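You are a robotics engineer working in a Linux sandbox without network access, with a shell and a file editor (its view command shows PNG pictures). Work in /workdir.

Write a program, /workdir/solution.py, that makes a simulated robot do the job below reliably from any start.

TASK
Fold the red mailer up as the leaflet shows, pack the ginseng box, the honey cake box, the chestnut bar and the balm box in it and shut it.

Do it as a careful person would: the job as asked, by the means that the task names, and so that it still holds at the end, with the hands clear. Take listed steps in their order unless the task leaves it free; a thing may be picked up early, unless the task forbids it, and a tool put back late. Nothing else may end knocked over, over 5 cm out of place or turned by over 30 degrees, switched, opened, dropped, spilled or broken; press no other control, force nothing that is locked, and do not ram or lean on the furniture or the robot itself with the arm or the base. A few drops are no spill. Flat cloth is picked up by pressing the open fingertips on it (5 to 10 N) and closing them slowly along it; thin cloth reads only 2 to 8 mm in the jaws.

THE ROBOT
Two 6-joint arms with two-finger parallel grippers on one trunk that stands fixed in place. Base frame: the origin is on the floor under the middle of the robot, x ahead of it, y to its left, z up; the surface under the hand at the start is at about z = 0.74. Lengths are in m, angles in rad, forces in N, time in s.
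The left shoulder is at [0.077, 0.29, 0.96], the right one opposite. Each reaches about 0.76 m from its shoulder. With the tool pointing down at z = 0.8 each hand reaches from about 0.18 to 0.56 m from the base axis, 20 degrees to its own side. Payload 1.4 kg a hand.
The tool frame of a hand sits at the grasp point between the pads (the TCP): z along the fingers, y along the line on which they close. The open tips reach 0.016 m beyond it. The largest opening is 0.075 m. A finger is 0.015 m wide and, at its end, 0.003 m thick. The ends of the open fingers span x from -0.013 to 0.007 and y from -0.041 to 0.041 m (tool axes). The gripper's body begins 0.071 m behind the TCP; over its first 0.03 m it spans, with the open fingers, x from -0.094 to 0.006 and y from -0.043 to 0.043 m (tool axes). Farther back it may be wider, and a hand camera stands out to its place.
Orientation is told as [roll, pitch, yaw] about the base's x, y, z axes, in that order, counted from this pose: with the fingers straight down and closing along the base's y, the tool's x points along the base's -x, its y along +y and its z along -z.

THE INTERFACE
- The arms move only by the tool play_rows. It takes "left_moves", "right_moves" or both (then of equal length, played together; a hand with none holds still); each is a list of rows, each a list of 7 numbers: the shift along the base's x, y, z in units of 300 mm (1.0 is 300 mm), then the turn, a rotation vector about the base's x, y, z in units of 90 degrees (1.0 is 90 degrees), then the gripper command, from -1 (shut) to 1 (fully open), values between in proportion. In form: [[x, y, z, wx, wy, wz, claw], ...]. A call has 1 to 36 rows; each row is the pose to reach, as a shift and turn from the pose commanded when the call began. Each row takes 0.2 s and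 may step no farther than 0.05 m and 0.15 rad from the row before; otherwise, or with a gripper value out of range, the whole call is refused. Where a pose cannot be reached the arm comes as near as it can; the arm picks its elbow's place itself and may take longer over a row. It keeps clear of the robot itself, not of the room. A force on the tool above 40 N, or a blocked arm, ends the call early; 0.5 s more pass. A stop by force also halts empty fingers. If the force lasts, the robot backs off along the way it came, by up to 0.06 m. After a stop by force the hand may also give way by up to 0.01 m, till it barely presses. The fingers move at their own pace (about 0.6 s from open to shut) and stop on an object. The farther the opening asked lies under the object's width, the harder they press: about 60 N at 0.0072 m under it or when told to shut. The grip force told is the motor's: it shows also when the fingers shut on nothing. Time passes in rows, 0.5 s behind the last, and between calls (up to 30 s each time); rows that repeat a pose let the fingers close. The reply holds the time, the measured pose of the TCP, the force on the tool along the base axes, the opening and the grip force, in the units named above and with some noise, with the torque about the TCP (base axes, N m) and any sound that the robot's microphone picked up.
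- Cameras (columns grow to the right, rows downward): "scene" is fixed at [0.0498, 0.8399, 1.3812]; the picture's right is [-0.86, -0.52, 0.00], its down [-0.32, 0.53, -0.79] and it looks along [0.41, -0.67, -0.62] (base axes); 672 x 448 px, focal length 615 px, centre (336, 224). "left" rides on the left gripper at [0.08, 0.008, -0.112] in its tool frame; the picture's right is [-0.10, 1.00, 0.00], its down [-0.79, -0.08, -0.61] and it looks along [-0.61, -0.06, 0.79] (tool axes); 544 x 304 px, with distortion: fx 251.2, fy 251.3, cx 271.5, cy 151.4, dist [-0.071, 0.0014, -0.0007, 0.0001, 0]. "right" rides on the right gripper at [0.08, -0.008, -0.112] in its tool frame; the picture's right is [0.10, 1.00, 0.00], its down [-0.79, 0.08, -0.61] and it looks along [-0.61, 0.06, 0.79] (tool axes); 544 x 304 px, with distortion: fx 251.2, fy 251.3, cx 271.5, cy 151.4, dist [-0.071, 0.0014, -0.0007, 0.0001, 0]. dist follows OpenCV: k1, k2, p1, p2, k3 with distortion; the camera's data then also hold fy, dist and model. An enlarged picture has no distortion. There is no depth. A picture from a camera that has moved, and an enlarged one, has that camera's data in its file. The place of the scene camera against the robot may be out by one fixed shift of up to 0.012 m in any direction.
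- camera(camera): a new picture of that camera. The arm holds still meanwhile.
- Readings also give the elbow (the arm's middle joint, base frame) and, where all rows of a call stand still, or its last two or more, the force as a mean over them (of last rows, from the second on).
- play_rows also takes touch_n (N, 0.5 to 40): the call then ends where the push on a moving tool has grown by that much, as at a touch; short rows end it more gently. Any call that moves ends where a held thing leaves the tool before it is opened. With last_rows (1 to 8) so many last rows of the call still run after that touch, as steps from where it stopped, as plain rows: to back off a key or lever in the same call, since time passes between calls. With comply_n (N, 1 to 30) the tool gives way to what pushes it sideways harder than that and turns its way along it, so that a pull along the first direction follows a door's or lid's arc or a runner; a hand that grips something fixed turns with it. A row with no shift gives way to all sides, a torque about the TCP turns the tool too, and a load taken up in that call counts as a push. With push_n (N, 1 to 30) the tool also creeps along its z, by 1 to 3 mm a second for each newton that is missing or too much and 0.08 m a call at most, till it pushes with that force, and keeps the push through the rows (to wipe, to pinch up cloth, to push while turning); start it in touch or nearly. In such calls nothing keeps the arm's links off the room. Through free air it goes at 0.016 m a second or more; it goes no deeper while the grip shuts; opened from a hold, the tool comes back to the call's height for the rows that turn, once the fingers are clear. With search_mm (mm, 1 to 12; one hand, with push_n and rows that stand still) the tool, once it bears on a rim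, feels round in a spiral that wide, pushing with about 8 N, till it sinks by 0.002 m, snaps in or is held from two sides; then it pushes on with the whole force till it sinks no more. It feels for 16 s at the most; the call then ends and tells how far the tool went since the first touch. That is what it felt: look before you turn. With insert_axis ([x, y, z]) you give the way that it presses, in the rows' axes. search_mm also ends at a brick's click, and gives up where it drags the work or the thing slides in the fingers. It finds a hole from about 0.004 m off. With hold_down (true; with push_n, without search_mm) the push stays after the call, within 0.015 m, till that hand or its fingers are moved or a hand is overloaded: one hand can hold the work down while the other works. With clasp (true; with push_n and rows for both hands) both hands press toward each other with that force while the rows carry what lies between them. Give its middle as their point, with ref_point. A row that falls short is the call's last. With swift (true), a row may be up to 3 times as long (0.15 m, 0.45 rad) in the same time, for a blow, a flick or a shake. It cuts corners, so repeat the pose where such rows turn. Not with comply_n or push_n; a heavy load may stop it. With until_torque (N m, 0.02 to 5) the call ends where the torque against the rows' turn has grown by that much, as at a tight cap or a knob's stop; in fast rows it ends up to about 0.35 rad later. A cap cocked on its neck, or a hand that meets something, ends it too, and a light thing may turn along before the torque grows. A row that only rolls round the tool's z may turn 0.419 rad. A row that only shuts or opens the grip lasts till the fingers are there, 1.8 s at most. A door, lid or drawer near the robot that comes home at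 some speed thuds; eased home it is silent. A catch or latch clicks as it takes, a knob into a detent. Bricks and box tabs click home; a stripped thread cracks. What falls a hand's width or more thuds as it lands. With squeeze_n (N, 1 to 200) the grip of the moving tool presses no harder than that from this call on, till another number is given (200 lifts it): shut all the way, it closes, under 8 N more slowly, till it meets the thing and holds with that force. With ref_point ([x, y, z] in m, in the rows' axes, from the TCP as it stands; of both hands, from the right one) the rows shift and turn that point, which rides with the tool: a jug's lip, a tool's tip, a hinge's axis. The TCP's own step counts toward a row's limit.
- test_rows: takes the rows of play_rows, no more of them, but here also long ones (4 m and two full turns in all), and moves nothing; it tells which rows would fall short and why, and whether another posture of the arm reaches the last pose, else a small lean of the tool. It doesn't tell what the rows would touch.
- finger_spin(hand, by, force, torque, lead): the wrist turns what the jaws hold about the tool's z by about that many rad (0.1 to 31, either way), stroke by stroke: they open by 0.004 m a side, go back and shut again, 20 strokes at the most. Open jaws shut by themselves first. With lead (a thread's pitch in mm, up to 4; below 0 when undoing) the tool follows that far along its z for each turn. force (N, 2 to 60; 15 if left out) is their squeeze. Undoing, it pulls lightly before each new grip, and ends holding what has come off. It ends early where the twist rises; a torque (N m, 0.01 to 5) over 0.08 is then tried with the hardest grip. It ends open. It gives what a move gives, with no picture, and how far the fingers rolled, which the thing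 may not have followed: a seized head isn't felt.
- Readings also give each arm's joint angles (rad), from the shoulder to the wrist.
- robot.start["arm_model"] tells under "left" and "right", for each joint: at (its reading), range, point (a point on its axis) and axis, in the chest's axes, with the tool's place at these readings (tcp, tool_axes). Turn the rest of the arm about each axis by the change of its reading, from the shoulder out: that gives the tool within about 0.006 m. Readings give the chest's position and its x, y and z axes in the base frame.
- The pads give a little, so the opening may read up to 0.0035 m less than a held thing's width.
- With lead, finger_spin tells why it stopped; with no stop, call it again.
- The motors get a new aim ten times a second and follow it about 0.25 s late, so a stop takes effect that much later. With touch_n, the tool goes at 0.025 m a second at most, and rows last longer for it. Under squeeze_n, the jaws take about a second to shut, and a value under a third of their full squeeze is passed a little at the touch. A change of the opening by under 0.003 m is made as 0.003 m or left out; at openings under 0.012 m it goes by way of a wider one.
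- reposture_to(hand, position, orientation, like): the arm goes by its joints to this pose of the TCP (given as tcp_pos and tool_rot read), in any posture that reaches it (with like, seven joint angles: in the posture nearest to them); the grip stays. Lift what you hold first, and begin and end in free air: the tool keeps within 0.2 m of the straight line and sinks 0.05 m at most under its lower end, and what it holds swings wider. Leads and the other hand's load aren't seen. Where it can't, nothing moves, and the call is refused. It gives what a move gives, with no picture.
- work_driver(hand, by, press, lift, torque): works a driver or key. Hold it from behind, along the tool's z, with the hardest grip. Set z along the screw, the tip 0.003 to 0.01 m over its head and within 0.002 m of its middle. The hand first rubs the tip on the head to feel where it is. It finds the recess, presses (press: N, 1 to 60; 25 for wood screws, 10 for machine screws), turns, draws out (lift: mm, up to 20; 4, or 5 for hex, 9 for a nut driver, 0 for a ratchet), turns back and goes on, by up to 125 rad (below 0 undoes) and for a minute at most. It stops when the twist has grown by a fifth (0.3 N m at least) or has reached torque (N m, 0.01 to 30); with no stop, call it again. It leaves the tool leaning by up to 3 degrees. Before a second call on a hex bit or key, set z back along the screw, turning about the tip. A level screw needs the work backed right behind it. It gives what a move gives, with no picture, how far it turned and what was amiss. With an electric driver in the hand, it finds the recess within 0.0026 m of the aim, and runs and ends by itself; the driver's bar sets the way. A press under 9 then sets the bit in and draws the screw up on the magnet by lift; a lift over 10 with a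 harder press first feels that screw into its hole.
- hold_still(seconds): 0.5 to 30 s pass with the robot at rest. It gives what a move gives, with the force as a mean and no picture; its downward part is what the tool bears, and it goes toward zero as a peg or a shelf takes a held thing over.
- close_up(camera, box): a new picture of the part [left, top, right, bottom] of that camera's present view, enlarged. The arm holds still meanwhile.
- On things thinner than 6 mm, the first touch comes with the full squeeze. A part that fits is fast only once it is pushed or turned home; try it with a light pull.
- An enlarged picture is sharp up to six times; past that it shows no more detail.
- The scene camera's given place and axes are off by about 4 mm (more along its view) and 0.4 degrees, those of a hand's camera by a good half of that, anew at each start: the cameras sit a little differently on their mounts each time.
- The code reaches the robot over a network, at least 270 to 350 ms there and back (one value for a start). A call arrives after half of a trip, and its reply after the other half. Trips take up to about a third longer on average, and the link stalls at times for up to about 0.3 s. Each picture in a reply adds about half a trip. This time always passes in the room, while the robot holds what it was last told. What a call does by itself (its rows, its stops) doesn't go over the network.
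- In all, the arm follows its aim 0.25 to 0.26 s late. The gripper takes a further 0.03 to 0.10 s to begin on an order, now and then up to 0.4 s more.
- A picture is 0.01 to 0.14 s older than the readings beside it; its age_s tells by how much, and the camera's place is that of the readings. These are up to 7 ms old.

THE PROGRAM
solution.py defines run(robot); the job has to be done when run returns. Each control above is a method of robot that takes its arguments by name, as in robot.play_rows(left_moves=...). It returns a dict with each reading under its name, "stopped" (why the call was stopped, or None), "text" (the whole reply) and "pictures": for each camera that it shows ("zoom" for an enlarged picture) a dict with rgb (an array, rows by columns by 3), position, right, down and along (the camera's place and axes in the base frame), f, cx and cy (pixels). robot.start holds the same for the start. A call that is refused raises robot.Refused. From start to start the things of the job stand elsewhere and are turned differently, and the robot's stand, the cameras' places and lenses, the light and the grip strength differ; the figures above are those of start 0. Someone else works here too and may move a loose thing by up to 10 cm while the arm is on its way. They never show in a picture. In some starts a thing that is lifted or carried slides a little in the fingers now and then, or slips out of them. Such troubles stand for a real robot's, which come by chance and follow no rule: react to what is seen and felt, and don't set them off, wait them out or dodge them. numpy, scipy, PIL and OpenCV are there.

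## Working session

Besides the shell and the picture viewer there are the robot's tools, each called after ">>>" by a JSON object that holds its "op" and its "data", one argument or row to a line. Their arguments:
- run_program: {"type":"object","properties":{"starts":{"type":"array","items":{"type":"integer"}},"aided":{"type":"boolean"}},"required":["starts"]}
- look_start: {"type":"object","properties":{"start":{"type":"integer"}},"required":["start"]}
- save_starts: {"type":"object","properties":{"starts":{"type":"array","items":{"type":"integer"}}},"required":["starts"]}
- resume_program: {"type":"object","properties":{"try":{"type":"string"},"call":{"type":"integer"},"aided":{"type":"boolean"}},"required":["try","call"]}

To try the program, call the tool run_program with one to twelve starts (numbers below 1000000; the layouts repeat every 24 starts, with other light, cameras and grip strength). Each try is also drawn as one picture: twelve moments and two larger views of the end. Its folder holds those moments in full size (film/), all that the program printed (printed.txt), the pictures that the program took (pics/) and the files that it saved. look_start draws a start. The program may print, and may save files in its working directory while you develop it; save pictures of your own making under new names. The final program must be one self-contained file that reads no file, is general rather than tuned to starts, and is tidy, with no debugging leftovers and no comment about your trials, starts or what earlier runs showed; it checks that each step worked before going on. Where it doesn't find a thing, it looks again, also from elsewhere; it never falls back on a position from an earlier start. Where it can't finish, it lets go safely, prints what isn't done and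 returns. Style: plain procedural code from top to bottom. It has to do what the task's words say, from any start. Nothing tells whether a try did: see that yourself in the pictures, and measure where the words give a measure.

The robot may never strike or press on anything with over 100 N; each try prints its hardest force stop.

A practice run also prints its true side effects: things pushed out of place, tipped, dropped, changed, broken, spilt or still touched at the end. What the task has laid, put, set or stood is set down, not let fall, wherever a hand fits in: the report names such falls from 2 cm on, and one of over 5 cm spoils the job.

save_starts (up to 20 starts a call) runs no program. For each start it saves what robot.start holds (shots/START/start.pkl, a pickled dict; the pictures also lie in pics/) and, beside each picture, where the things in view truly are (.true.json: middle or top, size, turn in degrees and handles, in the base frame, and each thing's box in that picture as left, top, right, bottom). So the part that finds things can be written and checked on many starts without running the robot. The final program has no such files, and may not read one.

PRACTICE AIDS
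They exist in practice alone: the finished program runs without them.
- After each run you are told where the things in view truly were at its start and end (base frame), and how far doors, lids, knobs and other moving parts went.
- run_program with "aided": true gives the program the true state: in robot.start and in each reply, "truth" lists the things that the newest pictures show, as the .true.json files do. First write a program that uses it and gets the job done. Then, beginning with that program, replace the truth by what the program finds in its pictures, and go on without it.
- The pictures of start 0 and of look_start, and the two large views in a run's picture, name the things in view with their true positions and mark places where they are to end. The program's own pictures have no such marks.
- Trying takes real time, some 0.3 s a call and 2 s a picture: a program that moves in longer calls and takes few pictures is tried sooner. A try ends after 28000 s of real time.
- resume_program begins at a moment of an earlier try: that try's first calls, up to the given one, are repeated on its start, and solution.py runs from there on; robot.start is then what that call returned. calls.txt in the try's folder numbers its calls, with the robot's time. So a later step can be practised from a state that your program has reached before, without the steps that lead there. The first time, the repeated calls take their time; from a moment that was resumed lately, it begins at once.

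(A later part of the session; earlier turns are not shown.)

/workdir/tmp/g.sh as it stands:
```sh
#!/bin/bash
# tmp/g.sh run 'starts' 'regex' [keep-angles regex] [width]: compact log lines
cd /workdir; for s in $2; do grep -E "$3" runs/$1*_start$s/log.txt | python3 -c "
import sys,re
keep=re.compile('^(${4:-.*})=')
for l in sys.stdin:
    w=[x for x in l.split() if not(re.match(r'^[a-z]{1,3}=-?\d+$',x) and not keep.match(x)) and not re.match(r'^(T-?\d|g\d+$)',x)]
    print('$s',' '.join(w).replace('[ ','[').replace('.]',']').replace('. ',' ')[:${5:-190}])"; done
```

```bash
cd /workdir && cat tmp/tab.py tmp/ts.py tmp/recs.py; tmp/g.sh 055 '22 11' 'raised|rolled|over|deep|shut|touched|pressed|click|==|look' 'bw|fw|[lr]ow|[lr]wt|[lr]iw' 170 | tail -75
```

```text
"""tmp/tab.py run side a b : tab position per call"""
import sys; sys.path.insert(0,'/workdir/tmp')
import numpy as np,glob,re
from recs import load,pose
def show(run,side,a,b):
    R=load(glob.glob('/workdir/runs/'+run)[0]);out=[]
    for i,(n,r) in list(enumerate(R))[a:b+1]:
        t={x['name']:x for x in r.get('truth',[])}
        try: o,p,q=[np.radians(t[f'red mailer {side} {k}']['now']) for k in('outer wall','wall top','inner wall')]
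        except KeyError: continue
        u=108.3+63*np.cos(o)+6.8*np.cos(o+p)+64*np.cos(o+p+q);z=1.5+63*np.sin(o)+6.8*np.sin(o+p)+64*np.sin(o+p+q)
        out.append(f"{i}:({u:.1f},{z:.1f}) o{r.get(side+'_opening',0)*1e3:.1f}"+('*' if 'click' in r.get('text','') else ''))
    print(run,side,' '.join(out))
if __name__=='__main__':
    for a in sys.argv[1:]:
        run,side,x,y=a.split(',');show(run,{'l':'left','r':'right'}[side],int(x),int(y))
"""tmp/ts.py run a b [hands] : per-call angles"""
import sys; sys.path.insert(0,'/workdir/tmp')
import numpy as np,glob
from recs import load,pose
d=glob.glob('/workdir/runs/'+sys.argv[1]+'*')[0];R=load(d);a,b=int(sys.argv[2]),int(sys.argv[3]);hs=[h for h in('left','right') if h[0] in (sys.argv[4] if len(sys.argv)>4 else '')]
want=sys.argv[5].split(',') if len(sys.argv)>5 else None
m=None
for i,(n,r) in enumerate(R[:b+1]):
    t={x['name']:x for x in r.get('truth',[])};m=t.get('red mailer',m)
    if i<a: continue
    y=np.radians(m['yaw']);A=np.array([[np.cos(y),-np.sin(y),0],[np.sin(y),np.cos(y),0],[0,0,1]]);o=np.array([*m['centre'][:2],.74]);s=''
    for h in hs:
        if h+'_tcp_pos' in r:
            p,Q=pose(r,h);s+=' '+h[0]+str(np.round(A.T@(p+.016*Q[:,2]-o)*1e3).astype(int))+' F'+str(np.round(A.T@r[h+'_ft_force'],1))
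    ks={''.join(w[0] for w in n.split()[2:]):x['now'] for n,x in sorted(t.items()) if 'now' in x}
    print(i,r.get('t'),' '.join(s.split()),' '.join(f"{k}={v:.0f}" for k,v in ks.items() if (k in want if want else abs(v)>1.5)))
import pickle,numpy as np
from scipy.spatial.transform import Rotation
def load(d):
    F=open(d+'/rec.pkl','rb');R=[]
    try:
        while 1: R.append(pickle.load(F))
    except EOFError: return R
def pose(r,h): return np.array(r[h+'_tcp_pos']),Rotation.from_euler('xyz',r[h+'_tool_rot']).as_matrix()@np.diag([-1.,1,-1])
22 raised #274 l[-64 -68 42] lag[-8 -5 -6] F[-0.2 -1.8 14.3] o2.4 r[119 -16 108] lag[-0 1 1] F[1.1 0.4 -0.1] fw=90 riw=6 row=80 rwt=7 |M[-2 1 2] 1
22 look 0.03 #280 t658 err [-2.9 -0.9 0.4] back=74/74 right outer=37/37
22 raised #290 l[-120 -17 108] lag[2 2 1] F[-0.9 1.5 -1.3] r[62 -70 42] lag[6 -5 -6] F[1 -1 16.3] o2.4 fw=90 liw=6 low=79 lwt=7 row=36 rwt=1 |M[2 -0 2] -1
22 look 0.02 #296 t689 err [-1.9 1.5 -0.6] back=73/73 left outer=35/36
22 raised #309 l[-120 -15 108] lag[2 0 2] F[-1.4 0.1 0.4] r[62 -65 41] lag[4 -2 -5] F[0.7 -0.1 13.2] o2.4 fw=89 liw=3 low=81 lwt=4 row=36 |M[3 4 2] -0
22 rolled #311 l[-100 25 80] lag[-1 -3 -4] F[-1.1 -0.4 2.7] o74.9 fw=89 liw=12 low=90 lwt=65 row=36 |M[3 5 1] -0
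22 over #312 l[-96 31 53] lag[-6 -6 -7] F[0.4 0.2 2.2] o74.9 bw=85 fw=89 liw=14 low=90 lwt=95 row=36 |M[3 5 1] -0
22 deep #313 l[-91 33 34] lag[-6 -8 -8] F[1.8 0.2 2.4] o33.3 bw=86 fw=89 liw=45 low=90 lwt=99 row=36 |M[3 5 1] -0
22 shut #315 l[-99 32 35] lag[-6 -7 -7] F[-1.4 -1.9 3.4] o15.7 bw=86 fw=89 liw=86 low=89 lwt=81 row=36 |M[3 4 1] -0
22 touched #318 l[-100 33 35] lag[0 -0 -0] F[-0.1 -0.1 -0.7] o16.1 bw=86 fw=89 liw=87 low=89 lwt=81 row=36 |M[3 5 2] -0
22 pressed #320 l[-100 30 30] lag[-17 -27 -24] F[-0.1 2.7 7.9] o15.7 r[61 -64 41] lag[4 -3 -4] F[1.4 -2.2 14.6] o2.4 bw=86 fw=89 liw=90 low=89 lwt=79 row=36 |M[3 5 1] -0
22 shut #323 l[-104 31 34] lag[-1 -6 -6] F[-1.8 -1.2 4.6] o8.8 fw=88 liw=106 low=90 lwt=75 row=36 |M[2 4 1] 1
22 !! heard: click, click
22 touched #326 l[-105 24 19] lag[0 0 0] F[-0.2 -0.3 0.3] o12.6 fw=89 liw=92 low=90 lwt=88 row=36 |M[2 4 1] 1
22 pressed #328 l[-105 21 16] lag[-16 -22 -19] F[0.8 3.1 12.1] o12.6 r[61 -64 41] lag[4 -4 -4] F[1.1 -0.7 13.8] o2.4 fw=89 liw=90 low=90 lwt=90 row=36 |M[2 4 1] 1
22 look 0.02 #336 t756 err [1.6 -2.9 0 ] back=89/85 left outer=86/90
22 raised #348 l[-65 -68 42] lag[-7 -4 -6] F[-1.5 -1.2 18 ] o2.4 r[138 -12 103] lag[-20 -3 7] F[9.5 0.4 5.3] fw=90 liw=90 low=90 lwt=89 riw=6 row=67 rwt=7 |M[-5 2 1] 1
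22 rolled #350 r[116 26 82] lag[-15 -4 -6] F[6.3 -2.6 6.2] o74.5 fw=90 liw=90 low=90 lwt=89 riw=9 row=90 rwt=50 |M[-11 9 1] 4
22 over #351 r[94 33 54] lag[7 -8 -8] F[-0.9 0.3 1.9] o74.9 fw=90 liw=90 lwt=89 riw=14 row=88 rwt=98 |M[-11 9 1] 4
22 deep #352 r[87 34 35] lag[10 -9 -9] F[-0 -0.6 2.8] o33.3 fw=90 liw=90 low=90 lwt=89 riw=48 row=89 rwt=98 |M[-11 8 1] 4
22 shut #354 r[97 32 36] lag[8 -7 -8] F[-1 -0.5 5.1] o8.8 fw=90 liw=90 low=90 lwt=89 riw=110 row=90 rwt=70 |M[-9 7 1] 3
22 touched #357 r[97 29 23] lag[-0 -0 0] F[-0.1 -0.2 0 ] o13.6 fw=90 liw=90 low=90 lwt=89 riw=109 row=90 rwt=70 |M[-8 7 2] 3
22 pressed #359 l[-65 -66 42] lag[-6 -6 -6] F[-2.1 0.2 16.5] o2.4 r[99 26 20] lag[15 -27 -21] F[-1.7 3 10.4] o13.6 fw=90 liw=90 low=90 lwt=89 riw=109 row=90 rwt=70 |M[-8 7 2
22 shut #362 r[101 24 27] lag[4 1 1] F[-2.2 -0.1 0.2] o8.8 fw=89 liw=90 low=90 lwt=89 riw=105 row=90 rwt=75 |M[-6 6 2] 1
22 !! heard: click, click
22 touched #365 r[102 26 21] lag[-0 -0 -0] F[0.1 -0.2 -0.3] o12.6 fw=89 liw=90 low=90 lwt=89 riw=97 row=90 rwt=82 |M[-6 6 2] 1
22 pressed #367 l[-65 -65 42] lag[-7 -8 -6] F[-0.3 -0.5 15.5] o2.4 r[103 23 17] lag[13 -25 -20] F[-1.2 2.6 11.2] o12.6 fw=90 liw=90 low=90 lwt=89 riw=90 row=90 rwt=89 |M[-6 
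22 look 0.03 #375 t828 err [-0 1.1 0.9] back=89/89 right outer=90/90
22 == fold_sides t828 #375 fw=90 liw=90 lwt=89 riw=90 row=90 rwt=89 |M[1 -0 1] -1
22 look 0.03 #379 t839 err [-0.1 -0.6 0.6] back=88/89 lid=1/-1
22 look 0.10 #398 t880 err [-0.1 -1.6 0.6] back=87/89 lid=3/-1
22 look 0.11 #417 t924 err [-0.1 -2.1 0.5] back=87/89 lid=4/-1
22 look 0.15 #436 t969 err [-0.3 -4.1 -0.2] back=86/89 lid=3/-2
22 Stopped: the chestnut bar was not found Not done: packing the items, folding the wings and the tuck flap, shutting the lid
11 == get_ready t153 #81 |M[0 0 2] 0
11 look 0.01 #135 t288 err [1.2 -0.3 -0.5] front=80/82 back=36/35
11 pressed #146 l[-147 -44 3] lag[-18 9 -17] F[-2.2 -1.3 19.5] r[83 22 44] lag[9 -6 -13] F[-2.5 2.3 5.5] bw=146 lwt=1 |M[-5 8 1] 5
11 look 0.04 #151 t335 err [-0.7 0.7 -0.3] front=80/82 back=127/142
11 == raise_walls t346 #152 fw=82 lwt=1 |M[4 -1 1] 1
11 look 0.02 #165 t372 err [-0.6 0.4 -0.2] front=81/82 back=82/82
11 look 0.03 #184 t434 err [-0.2 -1.2 -0.1] front=77/77 back=80/80 left front ear=90/91 left back ear=88/90
11 look 0.03 #191 t451 err [-1.3 0.9 -0.3] front=76/77 back=80/80
11 look 0.02 #210 t508 err [-0.8 -0.8 -0.2] front=76/76 back=80/80 right front ear=90/92 right back ear=88/90
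11 == fold_ears t508 #210 fw=76 |M[-1 1 1] 0
11 raised #221 l[-63 -69 39] lag[-8 -5 -6] F[-1.3 -0.5 15.2] o2.5 r[120 -16 109] lag[-2 1 0] F[1.5 -0.2 -0.5] fw=90 riw=6 row=80 rwt=7 |M[-3 0 2] 2
11 look 0.02 #227 t538 err [-1.1 -1.1 -0.4] back=75/76 right outer=36/36
11 raised #237 l[-120 -16 109] lag[2 1 1] F[-1 1.1 -0.1] r[63 -68 41] lag[5 -4 -6] F[1 -0.2 16.4] o2.7 fw=90 liw=6 low=81 lwt=6 row=36 rwt=1 |M[1 -1 2] 0
11 look 0.02 #243 t569 err [-0.5 0 -1 ] back=74/74 left outer=36/37
11 raised #256 l[-120 -16 108] lag[2 1 2] F[-1.7 -0.6 -0.8] r[63 -68 43] lag[7 -5 -4] F[1.9 -0.7 16.1] o2.7 fw=90 liw=3 low=83 lwt=4 row=35 |M[0 1 2] -0
11 rolled #258 l[-100 27 80] lag[-2 -5 -4] F[-2.1 -1.1 2.6] o74.5 fw=90 liw=12 low=90 lwt=67 row=35 |M[1 1 1] -0
11 over #259 l[-96 29 52] lag[-6 -4 -6] F[0.4 0.2 2.5] o74.7 bw=87 fw=90 liw=12 low=90 lwt=99 row=35 |M[1 1 1] -0
11 deep #260 l[-94 32 33] lag[-3 -7 -7] F[-0.2 0 2.7] o31.2 bw=87 fw=90 liw=50 low=90 lwt=99 row=35 |M[1 1 1] -0
11 shut #262 l[-104 32 34] lag[-1 -7 -6] F[0.2 0.7 2.6] o8.6 fw=90 liw=110 low=90 lwt=70 row=35 |M[1 1 1] -0
11 touched #265 l[-106 27 23] lag[-0 -0 -0] F[0.5 -0.2 0.5] o13.5 fw=90 liw=109 low=90 lwt=69 row=35 rwt=1 |M[1 2 2] -0
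11 pressed #267 l[-108 25 21] lag[-16 -21 -18] F[-1.1 -0.4 14.4] o13.9 r[63 -67 44] lag[7 -5 -4] F[0.5 0.4 13.5] o2.7 fw=90 liw=109 low=90 lwt=70 row=35 rwt=1 |M[1 2 1] -0
11 shut #270 l[-104 24 27] lag[-1 1 1] F[-0.3 -0.3 1 ] o8.6 fw=89 liw=106 low=90 lwt=74 row=35 |M[0 2 1] -0
11 !! heard: click, click
11 touched #273 l[-104 25 21] lag[-0 0 0] F[-0.1 0.4 -0.3] o12.5 fw=89 liw=96 low=90 lwt=83 row=35 rwt=1 |M[1 2 1] -0
11 pressed #275 l[-105 23 18] lag[-13 -20 -18] F[1 1.5 11.4] o12.5 r[63 -67 43] lag[7 -5 -4] F[0.3 0.4 10.9] o2.7 fw=89 liw=89 low=90 lwt=91 row=35 rwt=1 |M[1 2 1] -0
11 look 0.02 #283 t636 err [1.6 -0.7 -0.9] back=89/88 left outer=89/90
11 raised #296 l[-66 -69 42] lag[-15 -12 -6] F[1.1 -0.1 13.4] o2.7 r[121 -15 108] lag[-3 -0 1] F[0.9 0.3 -0.3] fw=90 liw=89 low=90 lwt=91 riw=3 row=82 rwt=4 |M[-1 -2 2] -0
11 rolled #298 r[99 27 81] lag[2 -5 -5] F[1.4 -0.8 2.3] o75.0 fw=90 liw=89 low=90 lwt=91 riw=12 row=90 rwt=66 |M[-1 -1 1] 1
11 over #299 r[96 30 52] lag[5 -5 -6] F[-0.7 -0.1 1.6] o75.0 fw=90 liw=89 low=90 lwt=91 riw=12 row=90 rwt=99 |M[-1 -1 1] 1
11 deep #300 r[95 33 34] lag[2 -8 -8] F[-0.4 0.9 3.9] o31.5 fw=90 liw=89 low=90 lwt=91 riw=48 row=90 rwt=99 |M[-2 -1 1] 1
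11 shut #302 r[100 33 35] lag[5 -8 -7] F[3.3 -3.5 5.4] o15.2 fw=90 liw=89 low=90 lwt=91 riw=92 row=90 rwt=77 |M[-2 -1 1] 1
11 touched #305 r[102 35 36] lag[0 0 0] F[1.4 0.3 -0.6] o15.4 fw=90 liw=89 low=90 lwt=91 riw=92 row=90 rwt=77 |M[-2 -1 1] 1
11 pressed #307 l[-67 -69 41] lag[-14 -12 -6] F[0.2 0.6 14.4] o2.7 r[102 31 31] lag[19 -32 -28] F[1.1 4.8 9.3] o15.0 fw=90 liw=89 low=90 lwt=91 riw=95 row=89 rwt=76 |M[-2 -1
11 shut #310 r[105 31 34] lag[-0 -6 -6] F[1.4 -1.7 6.2] o8.6 fw=90 liw=89 low=90 lwt=90 riw=110 row=90 rwt=70 |M[-2 -3 1] -0
11 touched #313 r[105 24 22] lag[0 0 0] F[-0.6 -0.8 1 ] o13.5 fw=90 liw=89 low=90 lwt=90 riw=109 row=90 rwt=69 |M[-2 -3 2] -0
11 pressed #315 l[-67 -70 42] lag[-13 -11 -6] F[1 1.4 15.4] o2.7 r[107 21 19] lag[16 -26 -19] F[-2.2 4.3 9.9] o13.5 fw=90 liw=89 low=90 lwt=90 riw=109 row=90 rwt=70 |M[-2 -2
11 shut #318 r[106 24 27] lag[-1 1 1] F[0.4 1.3 -0.5] o8.4 fw=90 liw=89 low=90 lwt=90 riw=111 row=90 rwt=69 |M[-2 -2 2] -0
11 touched #321 r[103 26 26] lag[-1 0 0] F[-0.9 0.3 -1.6] o15.8 fw=90 liw=89 low=90 lwt=90 riw=100 row=89 rwt=72 |M[-2 -2 2] -0
11 pressed #325 l[-67 -70 42] lag[-14 -11 -6] F[2.4 1.1 11.7] o2.7 r[104 17 18] lag[15 -22 -18] F[-1.9 4.4 12.2] o15.8 fw=90 liw=89 low=90 lwt=90 riw=99 row=89 rwt=73 |M[-1 
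11 look 0.01 #333 t726 err [-0.3 -0.8 -0.2] back=90/90 right outer=49/52
11 Stopped: the right side wall did not lock Not done: folding and locking the side walls, packing the items, folding the wings and the tuck flap, shutting the lid
```

```bash
cd /workdir && python3 tmp/tab.py 055_start22,l,311,330 055_start22,r,350,370 055_start11,l,258,277 055_start11,r,298,326; tmp/g.sh 055 '4 6 13 18 2' 'shut|touched|click' '[lr]ow|[lr]wt|[lr]iw|bw' 130
```

```text
055_start22 left 311:(39.3,81.8) o74.9 312:(40.8,42.8) o74.9 313:(63.7,11.5) o33.3 314:(85.6,3.3) o17.1 315:(87.9,3.3) o15.7 316:(88.1,3.3) o16.1 317:(88.3,3.3) o16.1 318:(88.4,3.3) o16.1 319:(88.8,3.3) o16.1 320:(89.7,3.2) o15.7 321:(90.9,3.2) o15.0 322:(89.4,3.2) o15.7 323:(102.0,2.3) o8.8 324:(100.7,1.9) o12.6 325:(100.7,0.8) o12.6* 326:(100.7,0.8) o12.6 327:(100.7,0.5) o12.9 328:(100.7,0.6) o12.6 329:(100.8,0.6) o12.6 330:(100.8,0.6) o33.6
055_start22 right 350:(46.8,100.4) o74.5 351:(43.9,41.1) o74.9 352:(66.1,11.3) o33.3 353:(86.5,3.3) o17.1 354:(102.0,2.8) o8.8 355:(100.4,2.9) o13.6 356:(100.4,2.9) o13.6 357:(100.4,2.9) o13.6 358:(100.2,2.9) o14.0 359:(100.2,2.9) o13.6 360:(100.2,2.9) o13.6 361:(100.2,2.9) o14.0 362:(102.1,2.3) o8.8 363:(100.9,2.2) o12.9 364:(100.8,1.4) o12.6* 365:(100.8,1.4) o12.6 366:(101.4,0.6) o12.9 367:(100.8,0.7) o12.6 368:(100.8,0.7) o12.6 369:(100.8,0.7) o33.6 370:(100.8,0.7) o33.6
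055_start11 left 258:(38.7,79.0) o74.5 259:(41.6,40.0) o74.7 260:(68.4,8.4) o31.2 261:(88.5,3.3) o16.3 262:(102.0,2.9) o8.6 263:(100.5,2.9) o13.5 264:(100.5,2.9) o13.7 265:(100.6,2.9) o13.5 266:(100.5,2.9) o13.9 267:(100.5,2.9) o13.9 268:(100.5,2.9) o13.7 269:(100.4,2.9) o13.7 270:(102.0,2.3) o8.6 271:(100.7,2.2) o12.5 272:(100.8,1.4) o12.5* 273:(100.8,1.4) o12.5 274:(101.5,0.5) o12.7 275:(100.7,0.5) o12.5 276:(100.7,0.5) o12.5 277:(100.7,0.5) o33.6
055_start11 right 298:(39.0,80.4) o75.0 299:(41.7,39.7) o75.0 300:(66.6,9.5) o31.5 301:(86.1,3.3) o17.1 302:(88.9,3.2) o15.2 303:(89.5,3.2) o15.6 304:(89.8,3.2) o15.6 305:(90.0,3.2) o15.4 306:(90.1,3.2) o15.6 307:(91.4,3.2) o15.0 308:(91.8,3.2) o14.8 309:(89.9,3.2) o15.4 310:(101.9,2.8) o8.6 311:(100.5,2.9) o13.5 312:(100.5,2.9) o13.5 313:(100.4,2.9) o13.5 314:(100.4,2.9) o13.9 315:(100.3,2.9) o13.5 316:(100.3,2.9) o13.5 317:(100.2,2.9) o14.3 318:(102.0,3.0) o8.4 319:(92.3,3.6) o16.5 320:(93.2,3.4) o15.8 321:(93.2,3.3) o15.8 322:(93.4,3.1) o16.1 323:(93.5,3.2) o16.0 324:(93.5,3.2) o16.0 325:(93.6,3.2) o15.8 326:(93.6,3.2) o16.0
4 shut #267 l[-103 31 33] lag[-2 -6 -5] F[0.9 2.7 2.3] o8.6 liw=108 low=90 lwt=72 row=35 |M[1 5 2] -0
4 touched #270 l[-102 31 25] lag[0 0 0] F[0 1.6 -1.6] o13.8 bw=84 liw=104 low=90 lwt=71 row=35 |M[-0 5 2] -0
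4 shut #275 l[-105 26 30] lag[0 -1 -2] F[0.8 1.5 0.7] o8.4 liw=111 low=90 lwt=69 row=35 |M[-0 4 2] -0
4 touched #278 l[-105 25 28] lag[1 1 1] F[0.4 1 -2.1] o12.5 liw=108 low=90 lwt=68 row=35 |M[-1 3 2] 1
4 shut #283 l[-107 22 27] lag[2 3 1] F[-0.2 0.1 0.8] o8.5 liw=110 low=90 lwt=70 row=35 |M[-1 3 2] -0
4 touched #286 l[-104 25 22] lag[0 0 -0] F[1.2 1.2 -1 ] o15.9 bw=84 liw=102 low=89 lwt=71 row=35 |M[-1 3 2] 1
4 Stopped: the left side wall did not lock Not done: folding and locking the side walls, packing the items, folding the wings and th
6 shut #247 l[-100 33 35] lag[-5 -8 -7] F[-3.4 -2.8 4 ] o16.0 liw=86 low=90 lwt=80 row=37 |M[1 1 1] -0
6 touched #250 l[-100 34 36] lag[0 -0 -0] F[-1.2 -0.1 -0.8] o16.2 liw=87 low=90 lwt=81 row=37 |M[1 1 2] -0
6 shut #255 l[-104 32 35] lag[-1 -7 -7] F[-2.7 -2.7 6.7] o8.7 liw=109 low=90 lwt=71 row=37 |M[1 1 1] -0
6 touched #258 l[-104 24 20] lag[-1 0 0] F[0.2 -0.4 -0.9] o12.6 liw=109 low=90 lwt=70 row=37 rwt=1 |M[1 1 2] -0
6 shut #263 l[-105 25 27] lag[0 0 1] F[0.5 -0.1 -0.4] o8.4 liw=111 low=90 lwt=69 row=37 |M[1 1 1] -0
6 touched #266 l[-105 26 21] lag[0 -0 -0] F[-1 0.1 0.4] o16.5 liw=109 low=90 lwt=69 row=37 rwt=1 |M[1 2 2] -0
6 Stopped: the left side wall did not lock Not done: folding and locking the side walls, packing the items, folding the wings and th
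13 shut #243 l[-103 30 33] lag[-2 -5 -5] F[0.2 1.2 0.6] o8.6 liw=110 low=90 lwt=70 row=35 |M[3 -1 1] -0
13 touched #246 l[-104 26 22] lag[1 1 0] F[1.7 -0.2 -1 ] o13.7 liw=109 low=90 lwt=69 row=35 |M[3 -2 2] -0
13 shut #251 l[-103 23 28] lag[-2 2 0] F[2.8 0.8 0 ] o8.6 liw=110 low=90 lwt=70 row=35 |M[3 -2 2] -0
13 touched #255 l[-102 26 23] lag[-0 0 0] F[-0.5 0.5 -0.7] o12.1 liw=106 low=90 lwt=70 row=35 |M[3 -2 2] -0
13 shut #260 l[-104 25 27] lag[-1 0 1] F[1.9 0.7 -0.2] o8.6 liw=111 low=90 lwt=69 row=35 |M[2 -4 2] -0 tilt1
13 touched #263 l[-102 26 22] lag[0 0 0] F[0.1 0.3 0.9] o15.6 bw=84 liw=103 low=90 lwt=72 row=35 |M[2 -4 2] -0
13 Stopped: the left side wall did not lock Not done: folding and locking the side walls, packing the items, folding the wings and th
18 shut #336 l[-104 32 34] lag[-1 -7 -6] F[0.5 2.2 3.2] o8.7 liw=110 low=90 lwt=70 row=35 |M[2 -3 2] 1
18 touched #339 l[-105 25 24] lag[-0 -0 0] F[0.9 0.2 -0.9] o13.8 liw=109 low=90 lwt=70 row=35 |M[2 -3 2] -0
18 shut #344 l[-106 25 26] lag[1 0 2] F[-0.3 -1.7 -0.4] o8.3 liw=111 low=90 lwt=69 row=35 |M[2 -3 1] -0
18 touched #347 l[-105 26 26] lag[-0 -0 0] F[-0.4 -0.9 0.2] o11.7 liw=107 low=90 lwt=70 row=35 |M[2 -3 2] -0
18 shut #354 l[-105 24 26] lag[0 1 2] F[0.8 1.1 -0.1] o8.7 liw=112 low=90 lwt=68 row=35 |M[2 -3 2] 1
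18 touched #357 l[-105 25 23] lag[0 0 0] F[-0.3 0.9 0 ] o15.6 bw=85 liw=106 low=90 lwt=70 row=35 |M[2 -3 2] 1
18 Stopped: the left side wall did not lock Not done: folding and locking the side walls, packing the items, folding the wings and th
2 shut #265 l[-102 32 34] lag[-3 -7 -6] F[-4.2 -2.4 5.4] o16.2 bw=87 liw=88 low=90 lwt=79 row=36 |M[-1 -2 1] -0
2 touched #268 l[-102 33 35] lag[-0 0 -0] F[-1.3 -1.1 -0.4] o16.2 bw=87 liw=91 low=90 lwt=77 row=36 |M[-1 -1 2] -0
2 shut #273 l[-106 30 35] lag[1 -5 -7] F[-1.6 -3.3 7.1] o8.6 liw=110 low=90 lwt=70 row=36 |M[-1 -2 1] -0
2 !! heard: click, click
2 touched #276 l[-105 24 21] lag[0 -0 0] F[-1.8 -1.8 1.4] o12.6 liw=98 low=90 lwt=82 row=36 |M[-1 -1 1] -0
2 shut #305 r[81 34 39] lag[24 -9 -11] F[-3.6 0.7 1.5] o16.8 liw=89 low=90 lwt=91 riw=67 row=89 |M[-26 -4 2] 2
2 touched #308 r[80 36 41] lag[-0 0 0] F[0.1 0.7 0.9] o17.0 liw=89 low=90 lwt=91 riw=68 row=89 |M[-26 -3 2] 2
2 shut #313 r[85 31 37] lag[20 -6 -9] F[0 -8.8 13.8] o15.2 liw=89 low=90 lwt=91 riw=80 row=89 |M[-23 -5 1] 1
2 touched #316 r[83 34 39] lag[0 0 0] F[0.4 0.8 -0.1] o15.6 liw=89 low=90 lwt=91 riw=82 row=89 |M[-23 -4 2] 1
2 shut #321 r[88 30 35] lag[17 -5 -7] F[-0.6 -6.9 9.9] o14.0 liw=89 low=90 lwt=90 riw=92 row=89 |M[-21 -6 1] -0
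2 touched #324 r[86 32 29] lag[0 0 0] F[-0.3 0.9 0.6] o16.4 bw=90 liw=89 low=90 lwt=90 riw=93 row=89 |M[-21 -6 2] -0
2 Stopped: the right side wall did not lock Not done: folding and locking the side walls, packing the items, folding the wings and t
```

```bash
cd /workdir && tmp/g.sh 055 '9 17 2' 'look|raised|rolled|over|deep|!!' 'bw|l|[lr]lw|[lr]ow|[lr]wt|[lr]iw|[lr]be' 150 | awk '{k=$1; a[k]=a[k] "\n" $0} END{for(k in a){n=split(a[k],x,"\n"); for(i=n-9;i<=n;i++) print x[i]}}'
```

```text
2 rolled #261 l[-99 26 81] lag[-2 -4 -5] F[-0.9 -0.9 2.2] o75.0 lbe=90 liw=12 llw=2 low=90 lwt=66 rbe=90 row=36 |M[-2 -2 1] -0
2 over #262 l[-96 30 50] lag[-5 -5 -4] F[0.8 -0.5 2.5] o75.0 bw=88 lbe=90 liw=13 llw=1 low=90 lwt=99 row=36 |M[-2 -2 1] -0
2 deep #263 l[-95 32 34] lag[-2 -7 -8] F[-0.4 -0.4 4.2] o32.6 bw=88 lbe=90 liw=47 llw=1 low=90 lwt=100 row=36 |M[-1 -2 1] -0
2 !! heard: click, click
2 look 0.02 #286 t642 err [1.7 -2 0.2] back=88/88 left outer=89/90
2 raised #299 l[-71 -70 40] lag[-11 -7 -6] F[-3.6 0.3 17.4] o2.6 r[142 -9 102] lag[-23 -6 8] F[13.1 0.5 2.1] lbe=90 liw=89 low=90 lwt=91 rbe=90 riw=6 rl
2 rolled #301 r[104 25 80] lag[-3 -3 -4] F[3.6 -3 5.6] o74.2 lbe=90 liw=89 low=90 lwt=91 rbe=90 riw=11 row=90 |M[-29 -2 1] 4
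2 over #302 r[93 36 59] lag[9 -11 -13] F[-1.1 -0.2 4.4] o74.6 lbe=90 liw=89 low=90 lwt=91 rbe=90 riw=12 row=89 |M[-29 -2 1] 4
2 deep #303 r[81 38 40] lag[16 -13 -14] F[-1.4 1.3 4.5] o33.2 lbe=90 liw=89 low=90 lwt=91 rbe=90 riw=57 row=89 |M[-29 -2 1] 3
2 look 0.01 #334 t727 err [2.1 -2.4 0.5] back=89/90 right outer=47/51
9 look 0.01 #203 t489 err [0.2 -0.3 -0.4] front=75/76 back=76/76 right front ear=90/90 right back ear=87/90
9 raised #215 l[-65 -71 44] lag[-16 -12 -6] F[1.1 -0.4 11.5] o2.5 r[120 -16 110] lag[-2 1 -0] F[1.6 1.8 0.4] lbe=89 rbe=90 riw=6 rlw=1 row=78 rwt=7 |M[-
9 look 0.02 #221 t520 err [0.3 -0.6 -0.3] back=72/72 right outer=35/36
9 raised #232 l[-119 -17 107] lag[1 2 2] F[-1.5 0.1 -0.2] r[62 -68 43] lag[7 -5 -4] F[0.1 0.1 14.3] o2.5 lbe=89 liw=6 low=81 lwt=7 rbe=90 row=35 rwt=1 |
9 look 0.03 #238 t552 err [0.3 1.9 -0.6] back=71/71 left outer=35/37
9 raised #251 l[-123 -16 109] lag[5 1 1] F[-0.6 -0.5 -0.7] r[65 -69 43] lag[11 -10 -5] F[-0.2 -0.2 16.2] o2.5 lbe=89 liw=3 low=80 lwt=4 rbe=90 riw=1 row
9 rolled #253 l[-101 29 83] lag[-0 -7 -7] F[-1.5 -0.5 3.8] o74.9 lbe=94 liw=53 llw=-10 low=90 lwt=24 rbe=90 row=35 rwt=1 |M[4 -0 1] -0
9 over #254 l[-85 44 67] lag[-16 -19 -21] F[0 0.1 8 ] o74.9 bw=68 lbe=92 liw=82 llw=-10 low=90 lwt=11 row=35 rwt=1 |M[4 -0 1] -0
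9 deep #255 l[-89 58 65] lag[-8 -33 -39] F[-4.1 -7.7 22.8] o33.8 bw=69 lbe=92 liw=88 llw=-10 low=91 lwt=9 row=35 rwt=1 |M[4 -0 1] -0
9 look 0.02 #286 t630 err [-6.8 3.9 -0.1] back=80/81 left outer=93/51 LOOK OFF
17 look 0.02 #227 t549 err [0.1 1.8 0.2] front=75/75 back=76/76 right front ear=90/91 right back ear=88/89
17 raised #238 l[-64 -68 44] lag[-8 -3 -6] F[-1.1 -0.8 13.9] o2.6 r[120 -16 108] lag[-2 1 1] F[0.2 -0.1 0.3] lbe=89 rbe=88 riw=6 rlw=1 row=80 rwt=7 |M[1 
17 look 0.03 #244 t578 err [-0.3 0.1 0.2] back=72/72 right outer=36/37
17 raised #255 l[-122 -16 108] lag[3 1 1] F[-1.5 1.3 -0.6] r[62 -68 43] lag[5 -4 -5] F[1.5 -0.8 11 ] o2.6 lbe=89 liw=6 low=80 lwt=6 rbe=88 row=36 rwt=1 |
17 look 0.03 #261 t611 err [-1.1 1.4 -0.2] back=71/71 left outer=36/37
17 raised #273 l[-120 -15 107] lag[2 0 2] F[-1.9 0.5 -0.6] r[63 -67 39] lag[6 -5 -6] F[0.4 -0.9 17 ] o2.6 lbe=89 liw=3 low=83 lwt=4 rbe=88 row=36 rwt=1 |
17 rolled #275 l[-99 29 83] lag[-2 -7 -7] F[-0.6 -0.4 4.5] o75.0 lbe=94 liw=59 llw=-11 low=90 lwt=22 row=36 rwt=1 |M[2 0 1] -1
17 over #276 l[-86 45 68] lag[-16 -20 -22] F[-0.1 0.1 8 ] o75.0 bw=68 lbe=92 liw=82 llw=-11 low=90 lwt=11 row=36 |M[2 0 1] -1
17 deep #277 l[-89 60 66] lag[-7 -35 -40] F[-5.7 -7.4 23.3] o34.1 bw=69 lbe=92 liw=88 llw=-11 low=91 lwt=9 row=36 |M[3 1 1] -1
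17 look 0.03 #308 t692 err [-5.6 0.1 -1 ] back=73/74 left outer=91/52
```

```bash
cd /workdir && tmp/g.sh 055 '21 4' 'held|lifted|85|pinched|upright|opened|flat|look|under|pass2|pressed|!!|raise_walls' 'bw|fw|l|[lr]lw' 175 | awk '{k=$1; c[k]++; if(!d[k]) print; if($0~/raise_walls/) d[k]=1}' | head -50
```

```text
21 held #102 l[-49 -132 -3] lag[0 0 -5] F[0.3 -0.2 11.2] r[31 106 -0] lag[33 -16 -27] F[-1.9 2.6 18.7] |M[-2 -1 1] 0
21 lifted #104 l[-50 -111 79] lag[10 31 -4] F[-1.4 -8.1 1.9] bw=22 fw=6 |M[-2 5 27] 0 tilt22
21 10 #110 l[-47 -85 51] lag[3 5 4] F[0.8 -0.7 -2 ] o75.0 bw=12 fw=1 |M[-2 1 16] 0 tilt13
21 85 #111 l[-49 80 186] lag[-1 4 2] F[-0.4 -3.3 0 ] o75.0 r[31 105 -1] lag[34 -15 -26] F[-1 3.2 21.3] bw=81 fw=4 |M[-1 56 67] 0 tilt81
21 pinched #114 l[-48 -39 134] lag[-1 -10 -3] F[2.2 4 0 ] o2.5 bw=49 fw=12 |M[-1 22 52] 0 tilt49
21 upright #117 l[-45 -54 60] lag[-5 -12 -2] F[3.5 1 1.3] o2.5 bw=21 fw=81 l=-1 |M[18 8 24] -8 tilt8
21 opened #123 l[-52 -60 47] lag[6 11 1] F[-2.2 -2.7 -1.1] o12.6 r[75 24 2] lag[19 1 -17] F[0.1 -0.2 14.9] bw=29 fw=81 |M[8 1 1] -11
21 flat #135 l[-44 0 25] lag[6 15 -2] F[-0.6 -2.6 3.7] o55.7 r[75 24 1] lag[19 0 -17] F[0.5 -0.1 14.3] bw=29 fw=134 |M[8 2 1] -12
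21 look 0.01 #145 t320 err [2 0.5 -0.2] front=82/78 back=28/29
21 under #147 l[-164 -65 0] lag[-19 5 -17] F[1 -0.7 18 ] r[84 201 21] lag[-6 -6 1] F[5.6 1.6 1.6] bw=36 fw=78 rlw=6 |M[-5 10 2] 4
21 pass2 #148 r[80 13 86] lag[-2 -5 2] F[0.4 0.5 0 ] bw=78 l=4 rlw=1 |M[13 -59 2] -18
21 pressed #156 l[-164 -66 -0] lag[-20 6 -17] F[0.3 -1.7 18.1] r[115 12 1] lag[2 -3 -2] F[1.6 2.4 3.7] bw=63 l=3 |M[13 -62 2] -19
21 look 0.08 #161 t372 err [-5.4 -23.2 4.4] front=69/74 back=36/59 LOOK OFF
21 !! right hand OOR row 5 (row 5: the arm would meet the robot's body; short by 0.012 m and 0.0 rad)
21 !! right hand OOR row 1 (row 1: the arm would meet the robot's body; short by 0.026 m and 0.017 rad)
4 sight #36 balm 0.86 0.53 at [582.7 -350 185.4] err [-0.2 -5.6 -0.1] z9 tilt0
4 sight #49 ches 0.85 0.44 at [452 -338.3 355.8] err [0 -3.8 -0.7] z8 tilt0
4 held #93 l[-48 -132 -1] lag[1 0 -6] F[0.5 -1.3 14.9] r[38 109 -1] lag[33 -17 -27] F[-1.8 3.2 17.5] |M[-3 -2 2] -1
4 lifted #95 l[-51 -111 81] lag[10 33 -6] F[-0.4 -6.3 1.3] bw=22 fw=6 |M[-4 5 27] -2 tilt22
4 85 #102 l[-47 80 187] lag[-3 4 3] F[0.5 -2.9 0.9] o75.0 r[37 109 -2] lag[33 -18 -26] F[-1.7 2.3 18.8] bw=81 fw=4 |M[-3 56 67] -2 tilt81
4 pinched #105 l[-45 -38 136] lag[-4 -11 -4] F[1.6 5 0.3] o2.5 bw=49 fw=12 |M[-2 23 53] -1 tilt50
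4 upright #108 l[-57 -57 60] lag[7 -9 -2] F[-1.4 -0.7 0.8] o2.4 bw=30 fw=79 |M[-12 12 18] -1 tilt8
4 !! stopped in row 2 (right hand): the force on the tool passed its limit at 40 N (the readings are from after the stop); the commanded pose is
4 opened #118 l[-49 -56 45] lag[3 7 0] F[-2.1 -4.1 -0.6] o13.1 r[85 23 1] lag[21 4 -16] F[-0.8 -1.6 16.5] bw=34 fw=76 |M[-19 17 1] -4
4 flat #130 l[-47 -2 29] lag[5 13 -4] F[-0.9 -3 5.3] o54.9 r[85 23 1] lag[21 4 -16] F[-0.9 -0.5 17.6] bw=34 fw=121 |M[-18 18 1] -4
4 look 0.02 #140 t304 err [-0.3 -2.4 -0.3] front=71/71 back=33/34
4 under #142 l[-145 -53 2] lag[-19 10 -17] F[-1.8 -2.3 19.9] r[87 203 20] lag[-9 -8 2] F[5.4 0.9 1.7] bw=35 fw=71 rlw=3 |M[-6 7 2] 3
4 pass2 #143 r[81 11 90] lag[-3 -3 -2] F[-0.2 1.4 2 ] llw=-2 l=6 rlw=1 |M[-8 8 2] 3
4 pressed #149 l[-145 -53 2] lag[-19 10 -17] F[-2.1 -2.5 21.2] r[78 27 54] lag[10 -5 -15] F[-1.6 0.8 7.5] llw=-16 rlw=1 |M[-7 8 1] 3
4 look 0.02 #154 t348 err [0 -1.4 0.3] front=70/71 back=80/35
4 == raise_walls t352 #155 fw=71 llw=-5 rlw=2 |M[-1 -0 1] -0
```

```bash
cd /workdir && for s in 2 6 9 11 13 17 18 22; do tmp/g.sh 055 $s '^(upright|opened|flat|under|pass2|pressed|look|== raise_walls)' 'bw|fw|l|[lr]lw' 150 | awk '{if($0~/raise_walls/) exit; print}' | sed -E 's/ lag\[[^]]*\]//g; s/ o[0-9.]+//g' ; done | cut -c1-125
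```

```text
2 upright #107 l[-58 -59 59] F[-0.4 -0.7 1.2] bw=38 fw=80 |M[-12 10 18] 0 tilt8
2 opened #114 l[-52 -60 43] F[-1.5 -2.8 0.5] r[85 22 -0] F[-1.8 0.8 13.8] bw=36 fw=85 |M[-15 4 2] -2
2 flat #126 l[-48 1 30] F[0.2 -2.4 7.3] r[85 23 -0] F[-1.6 1 14.2] bw=36 fw=137 |M[-15 6 1] -2
2 look 0.02 #136 t303 err [4.3 -1.4 0.3] front=79/82 back=37/36
2 under #138 l[-151 -45 3] F[-2.1 -2.4 18.4] r[85 200 22] F[7 1.4 2.4] bw=37 fw=81 |M[-6 5 2] 4
2 pass2 #139 r[79 11 88] F[0.5 2 2.4] llw=-2 l=6 |M[-6 5 2] 5
2 pressed #147 l[-151 -45 3] F[-1 -1.9 18.4] r[83 23 40] F[-1.7 2.2 6.3] bw=147 |M[-6 5 1] 4
2 look 0.02 #152 t350 err [3.3 -1.8 -0.3] front=80/81 back=87/147
6 upright #92 l[-51 -59 59] F[1.3 0.9 1.6] bw=31 fw=81 rlw=-2 |M[7 4 19] -4 tilt7
6 opened #99 l[-51 -61 46] F[-0.1 -2.2 -0.2] r[87 24 2] F[-1 0.3 13.7] bw=32 fw=84 rlw=-2 |M[1 0 1] -5
6 flat #111 l[-46 3 27] F[-1.6 -4.7 8 ] r[86 24 2] F[-0.5 0.8 15.3] bw=32 fw=139 |M[0 2 1] -6
6 look 0.02 #121 t260 err [1.4 1.1 -0.3] front=80/83 back=32/33
6 under #123 l[-161 -49 1] F[-1.3 -1.6 18.5] r[85 201 21] F[5.4 0.6 2.8] bw=37 fw=82 rlw=4 |M[-5 12 2] 5
6 pass2 #124 r[80 10 88] F[-0.4 1.4 2.8] l=6 rlw=1 |M[-4 9 2] 4
6 pressed #132 l[-161 -49 1] F[-0.5 -1.4 19.3] r[84 25 40] F[-2.2 0.9 5.7] rlw=1 |M[-3 8 2] 3
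6 look 0.03 #137 t308 err [0.9 1.1 -0.1] front=80/82 back=88/37
9 upright #98 l[-57 -60 59] F[-2 -0.4 1.5] bw=37 fw=80 |M[-11 10 17] -1 tilt7
9 opened #105 l[-51 -59 44] F[-2.9 -3.2 -0.5] r[85 22 1] F[-1.4 -1.2 13.9] bw=33 fw=84 |M[-16 5 2] -2
9 flat #117 l[-46 3 28] F[-1.4 -3.7 7.2] r[85 24 1] F[-1.2 -0.6 15 ] bw=34 fw=138 |M[-15 9 1] -4
9 look 0.01 #127 t282 err [0.7 0.2 0.7] front=81/82 back=33/34
9 under #129 l[-148 -44 0] F[-2.9 -2.5 22.1] r[90 205 26] F[7.6 3.5 1.8] bw=34 fw=82 l=-1 rlw=5 |M[-3 6 2] 2
9 pass2 #130 r[79 12 90] F[0.2 2.3 1.2] llw=-4 l=6 rlw=1 |M[-5 8 2] 3
9 pressed #138 l[-148 -43 1] F[-2.4 -1.7 20.5] r[81 31 47] F[-1.5 3.4 7.5] llw=-22 rlw=1 |M[-4 9 1] 3
9 look 0.02 #143 t328 err [4.3 -1.3 -1 ] front=81/82 back=83/34
11 upright #106 l[-59 -61 59] F[-1.6 -0.3 1.8] bw=38 fw=81 |M[-13 9 17] -0 tilt7
11 opened #113 l[-53 -61 45] F[-2.2 -3.2 -0.6] r[86 22 2] F[-0.8 0.2 15.7] bw=36 fw=84 |M[-16 6 2] -1
11 flat #125 l[-48 -2 29] F[-0.5 -1.6 8.4] r[86 23 2] F[-0 -0.3 16.6] bw=35 fw=138 |M[-16 6 1] -2
11 look 0.01 #135 t288 err [1.2 -0.3 -0.5] front=80/82 back=36/35
11 under #137 l[-147 -44 3] F[-1.6 -2.3 19.9] r[85 200 24] F[5.6 1.2 2.8] bw=37 fw=82 rlw=3 |M[-5 6 2] 5
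11 pass2 #138 r[79 13 90] F[1.2 0.9 3 ] llw=-7 l=6 rlw=1 |M[-5 8 2] 5
11 pressed #146 l[-147 -44 3] F[-2.2 -1.3 19.5] r[83 22 44] F[-2.5 2.3 5.5] bw=146 llw=-9 rlw=1 |M[-5 8 1] 5
11 look 0.04 #151 t335 err [-0.7 0.7 -0.3] front=80/82 back=127/142
13 upright #84 l[-55 -57 61] F[0.8 0.7 1.8] bw=36 fw=79 |M[-3 13 19] 0 tilt8
13 opened #91 l[-54 -61 47] F[-2.1 -3.4 -1.2] r[86 25 2] F[-0.8 -0 15.2] bw=33 fw=82 |M[-8 7 2] -2
13 flat #103 l[-48 3 30] F[-0.8 -1.4 7.6] r[86 25 2] F[-1.3 0.1 15.7] bw=33 fw=138 |M[-8 8 1] -3
13 look 0.01 #113 t247 err [2 -0.8 0.4] front=79/82 back=34/33
13 under #116 l[-156 -47 1] F[-2.9 -2.2 21.2] r[84 208 30] F[7.6 2.8 4.8] bw=35 l=-1 rlw=6 |M[-5 5 2] 3
13 pass2 #117 r[77 11 94] F[1.3 1.1 1.7] l=6 rlw=1 |M[-6 8 2] 4
13 pressed #125 l[-156 -46 1] F[-2 -1.8 20.2] r[83 25 45] F[-1.6 1.2 4.8] rlw=1 |M[-5 7 2] 4
13 look 0.02 #130 t296 err [1.3 -0.4 0.2] front=80/82 back=86/35
17 upright #125 l[-58 -59 60] F[-2 0 1.7] bw=34 fw=80 |M[-12 7 16] -2 tilt7
17 opened #132 l[-52 -60 47] F[-2.2 -2.7 -0.3] r[85 23 1] F[0.4 -0.9 15.5] bw=33 fw=84 |M[-15 3 2] -4
17 flat #144 l[-47 -1 29] F[0.3 -2.6 7.8] r[84 24 1] F[0.9 -0 16.3] bw=33 fw=137 |M[-15 4 1] -4
17 look 0.02 #154 t331 err [0.6 1.4 -0.2] front=80/82 back=32/33
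17 under #156 l[-147 -43 3] F[-1.3 -3.2 19.3] r[84 204 24] F[6.8 3.1 2.1] bw=36 fw=81 rlw=6 |M[-4 9 2] 4
17 pass2 #157 r[79 13 89] F[0.8 0.3 2.4] llw=-6 l=6 rlw=1 |M[-4 10 2] 4
17 pressed #163 l[-147 -43 3] F[-2.4 -3.1 18.9] r[81 29 53] F[-1.7 1.5 6.7] llw=-23 l=3 rlw=1 |M[-4 10 1] 4
17 look 0.05 #168 t375 err [1.4 1.3 -0.4] front=80/81 back=128/138
18 upright #181 l[-51 -60 59] F[2 1.1 0.3] bw=38 fw=83 |M[3 6 20] -4 tilt7
18 opened #187 l[-53 -59 50] F[-2.3 -3.1 -0.7] r[82 23 0] F[0.7 -0.3 14.9] bw=35 fw=84 |M[-4 4 1] -7
18 flat #199 l[-48 2 27] F[-0.1 -1.8 8.4] r[81 24 0] F[0.4 0.3 15.8] bw=35 fw=138 |M[-4 5 1] -7
18 look 0.03 #209 t440 err [2.3 -0.4 -0.7] front=78/82 back=36/35
18 under #211 l[-158 -55 2] F[-2.9 -2.4 21.7] r[83 201 18] F[5.5 2.3 1.9] bw=37 fw=82 rlw=3 |M[-6 9 2] 6
18 pass2 #212 r[80 12 88] F[-0.4 0.5 1.8] l=6 rlw=1 |M[-6 9 2] 6
18 pressed #219 l[-157 -54 2] F[-2.8 -1.9 21.2] r[81 26 42] F[-1.8 2.3 5.9] rlw=1 |M[-5 8 2] 5
18 look 0.03 #224 t485 err [2.6 -1.1 -0.5] front=77/82 back=87/37
22 upright #158 l[-51 -60 57] F[1.9 1.1 1.9] bw=33 fw=82 rlw=-1 |M[-1 9 20] -0 tilt7
22 opened #165 l[-52 -58 46] F[-0.2 -0.8 0.8] r[87 26 2] F[-0.4 0 12.5] bw=33 fw=82 |M[-8 9 1] -3
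22 flat #177 l[-48 1 27] F[-1 -2.7 4.9] r[87 26 1] F[-0.2 -0 13.8] bw=33 fw=135 |M[-8 10 1] -3
22 look 0.02 #187 t414 err [-0.2 -0.2 0.1] front=78/80 back=33/33
22 under #189 l[-157 -47 2] F[-1.1 -2.5 19.2] r[84 204 21] F[6.6 6.3 2 ] bw=35 fw=80 rlw=5 |M[-5 11 2] 4
22 pass2 #190 r[81 14 86] F[0.6 0.6 1.5] l=4 rlw=10 |M[-2 2 2] 1
22 pressed #198 l[-156 -47 1] F[-0.7 -1.1 19.2] r[83 23 38] F[-2.5 1.1 5.9] rlw=10 |M[-1 -0 1] -0
22 look 0.04 #203 t461 err [2.2 -1.5 -0.1] front=78/80 back=86/134
```

```bash
cd /workdir && grep -E 'layout|plan|recal' runs/055_start21/log.txt runs/055_start4/log.txt runs/055_start18/log.txt runs/055_start6/log.txt | grep -E 'layout|recal' | cut -c1-170; ls runs/055_start21 | head -5;  ls runs/055_start21/pics | sed -n '30,50p'; python3 tmp/ts.py 055_start21 113 124 lr bw,fw; cat tmp/kv.py tmp/mont.py | head -50
```

```text
runs/055_start21/log.txt:layout 21 table [ 224.  788. -646.  498.] easel [600.  34.] gins[-16.  16.] hone[-6. 10.] ches[ 4. -2.] balm[3. 0.]
runs/055_start21/log.txt:recal #93 t186 err [-0.3  0.2  0.8]  
runs/055_start4/log.txt:layout 4 table [ 280.  844. -490.  654.] easel [628. 206.] gins[-6. 13.] hone[-3.  1.] ches[-3.  1.] balm[-2. -2.]
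runs/055_start4/log.txt:recal #83 t164 err [-0.3  0.  -0.1]  
runs/055_start18/log.txt:layout 18 table [ 176.  740. -642.  502.] easel [540.  78.] gins[-9.  1.] hone[-6.  3.] ches[2. 1.] balm[ 1. -3.]
runs/055_start18/log.txt:recal #128 t235 err [1.1 0.9 0.7]  
runs/055_start6/log.txt:layout 6 table [ 328.  892. -650.  494.] easel [700.  42.] gins[-2. -3.] hone[-6. 16.] ches[-0. -1.] balm[ 1. -1.]
runs/055_start6/log.txt:recal #78 t145 err [-0.6  0.9  0.1]  
calls.txt
film
film.png
log.txt
pics
019_right.png
022_left.json
022_left.png
023_right.json
023_right.png
026_left.json
026_left.png
027_right.json
027_right.png
029_left.json
029_left.png
030_right.json
030_right.png
033_left.json
033_left.png
034_right.json
034_right.png
036_left.json
036_left.png
037_right.json
037_right.png
113 249.4 l[-33 -46 151] F[2. 1.1 0.3] r[35 85 4] F[-1.1 1.6 23. ] bw=49 fw=2
114 252.1 l[-32 -70 140] F[2.2 4. 0. ] r[34 85 4] F[-1.2 2.8 22.2] bw=49 fw=12
115 253.9 l[-33 -69 140] F[1.8 1.6 1.2] r[38 83 58] F[-0.4 1.6 -0.6] bw=49 fw=12
116 256.2 l[-34 -77 66] F[-1.5 -0.2 2.2] r[ 33 133 58] F[0.3 0.6 0.7] bw=36 fw=78
117 258.2 l[-39 -76 64] F[3.3 1.5 1.3] r[ 77 156 60] F[-0.8 0.6 -0.1] bw=21 fw=81
118 260.1 l[-37 -75 50] F[ 1.4 -0.5 0.9] r[ 79 154 60] F[ 0.6 -0.6 -0.4] bw=20 fw=85
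119 263.6 l[-37 -75 50] F[ 1.2 -0.8 0.1] r[117 73 94] F[-0.2 -0.9 -0.3] bw=25 fw=85
120 265.2 l[-36 -75 50] F[1. 0.2 0.2] r[60 33 24] F[ 0.3 -1. 2.7] bw=26 fw=84
121 267.1 l[-33 -75 51] F[-0.1 -0.3 1.7] r[58 33 14] F[0.4 0.4 0.6] bw=28 fw=81
122 268.7 l[-33 -75 51] F[ 1.6 -0.6 0.4] r[61 33 10] F[ 2.7 -1.4 20. ] bw=28 fw=81
123 269.9 l[-32 -76 50] F[-1.6 -3.1 -1.1] r[61 33 8] F[ 0.2 -0.2 14.9] bw=29 fw=81
124 271.4 l[-32 -67 51] F[-1.4 -3.5 -0.5] r[61 33 8] F[ 1.2 -0.2 15.7] bw=29 fw=82
import sys,pickle,glob,numpy as np
from PIL import Image, ImageDraw
def km(files,cols,out,scale=1.0):
    ks=[pickle.load(open(f,'rb')) for f in files]
    ims=[Image.fromarray(k['pic']['rgb']) for k in ks]
    w=int(max(i.width for i in ims)*scale);h=int(max(i.height for i in ims)*scale)
    rows=(len(ims)+cols-1)//cols
    M=Image.new('RGB',(w*cols,h*rows))
    for n,i in enumerate(ims):
        s=min(w/i.width,h/i.height)
        i=i.resize((int(i.width*s),int(i.height*s)),Image.LANCZOS)
        ImageDraw.Draw(i).text((3,3),files[n].split('/')[-1][:-4],fill=(0,255,0))
        M.paste(i,((n%cols)*w,(n//cols)*h))
    M.save(out)
if __name__=='__main__':
    d=sorted(glob.glob('/workdir/runs/*'))[-1] if sys.argv[1]=='.' else glob.glob('/workdir/runs/'+sys.argv[1]+'*')[0]
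    fs=[]
    for p in sys.argv[4:] or ['']: fs+=sorted(glob.glob(d+'/[kv]*'+p+'*.pkl'))
    km(fs,int(sys.argv[2]),'/workdir/tmp/m1.png',float(sys.argv[3]))
import sys,numpy as np
from PIL import Image, ImageDraw
def mont(files,cols,out,scale=1,labels=None):
    ims=[Image.open(f).convert('RGB') for f in files]
    w=int(max(i.width for i in ims)*scale);h=int(max(i.height for i in ims)*scale)
    rows=(len(ims)+cols-1)//cols
    M=Image.new('RGB',(w*cols,h*rows))
    for k,i in enumerate(ims):
        i=i.resize((int(i.width*scale),int(i.height*scale)),Image.LANCZOS)
        ImageDraw.Draw(i).text((3,3),labels[k] if labels else files[k][-28:],fill=(0,255,0))
        M.paste(i,((k%cols)*w,(k//cols)*h))
    M.save(out)
if __name__=='__main__':
    mont(sys.argv[4:],int(sys.argv[2]),sys.argv[1],float(sys.argv[3]))
```

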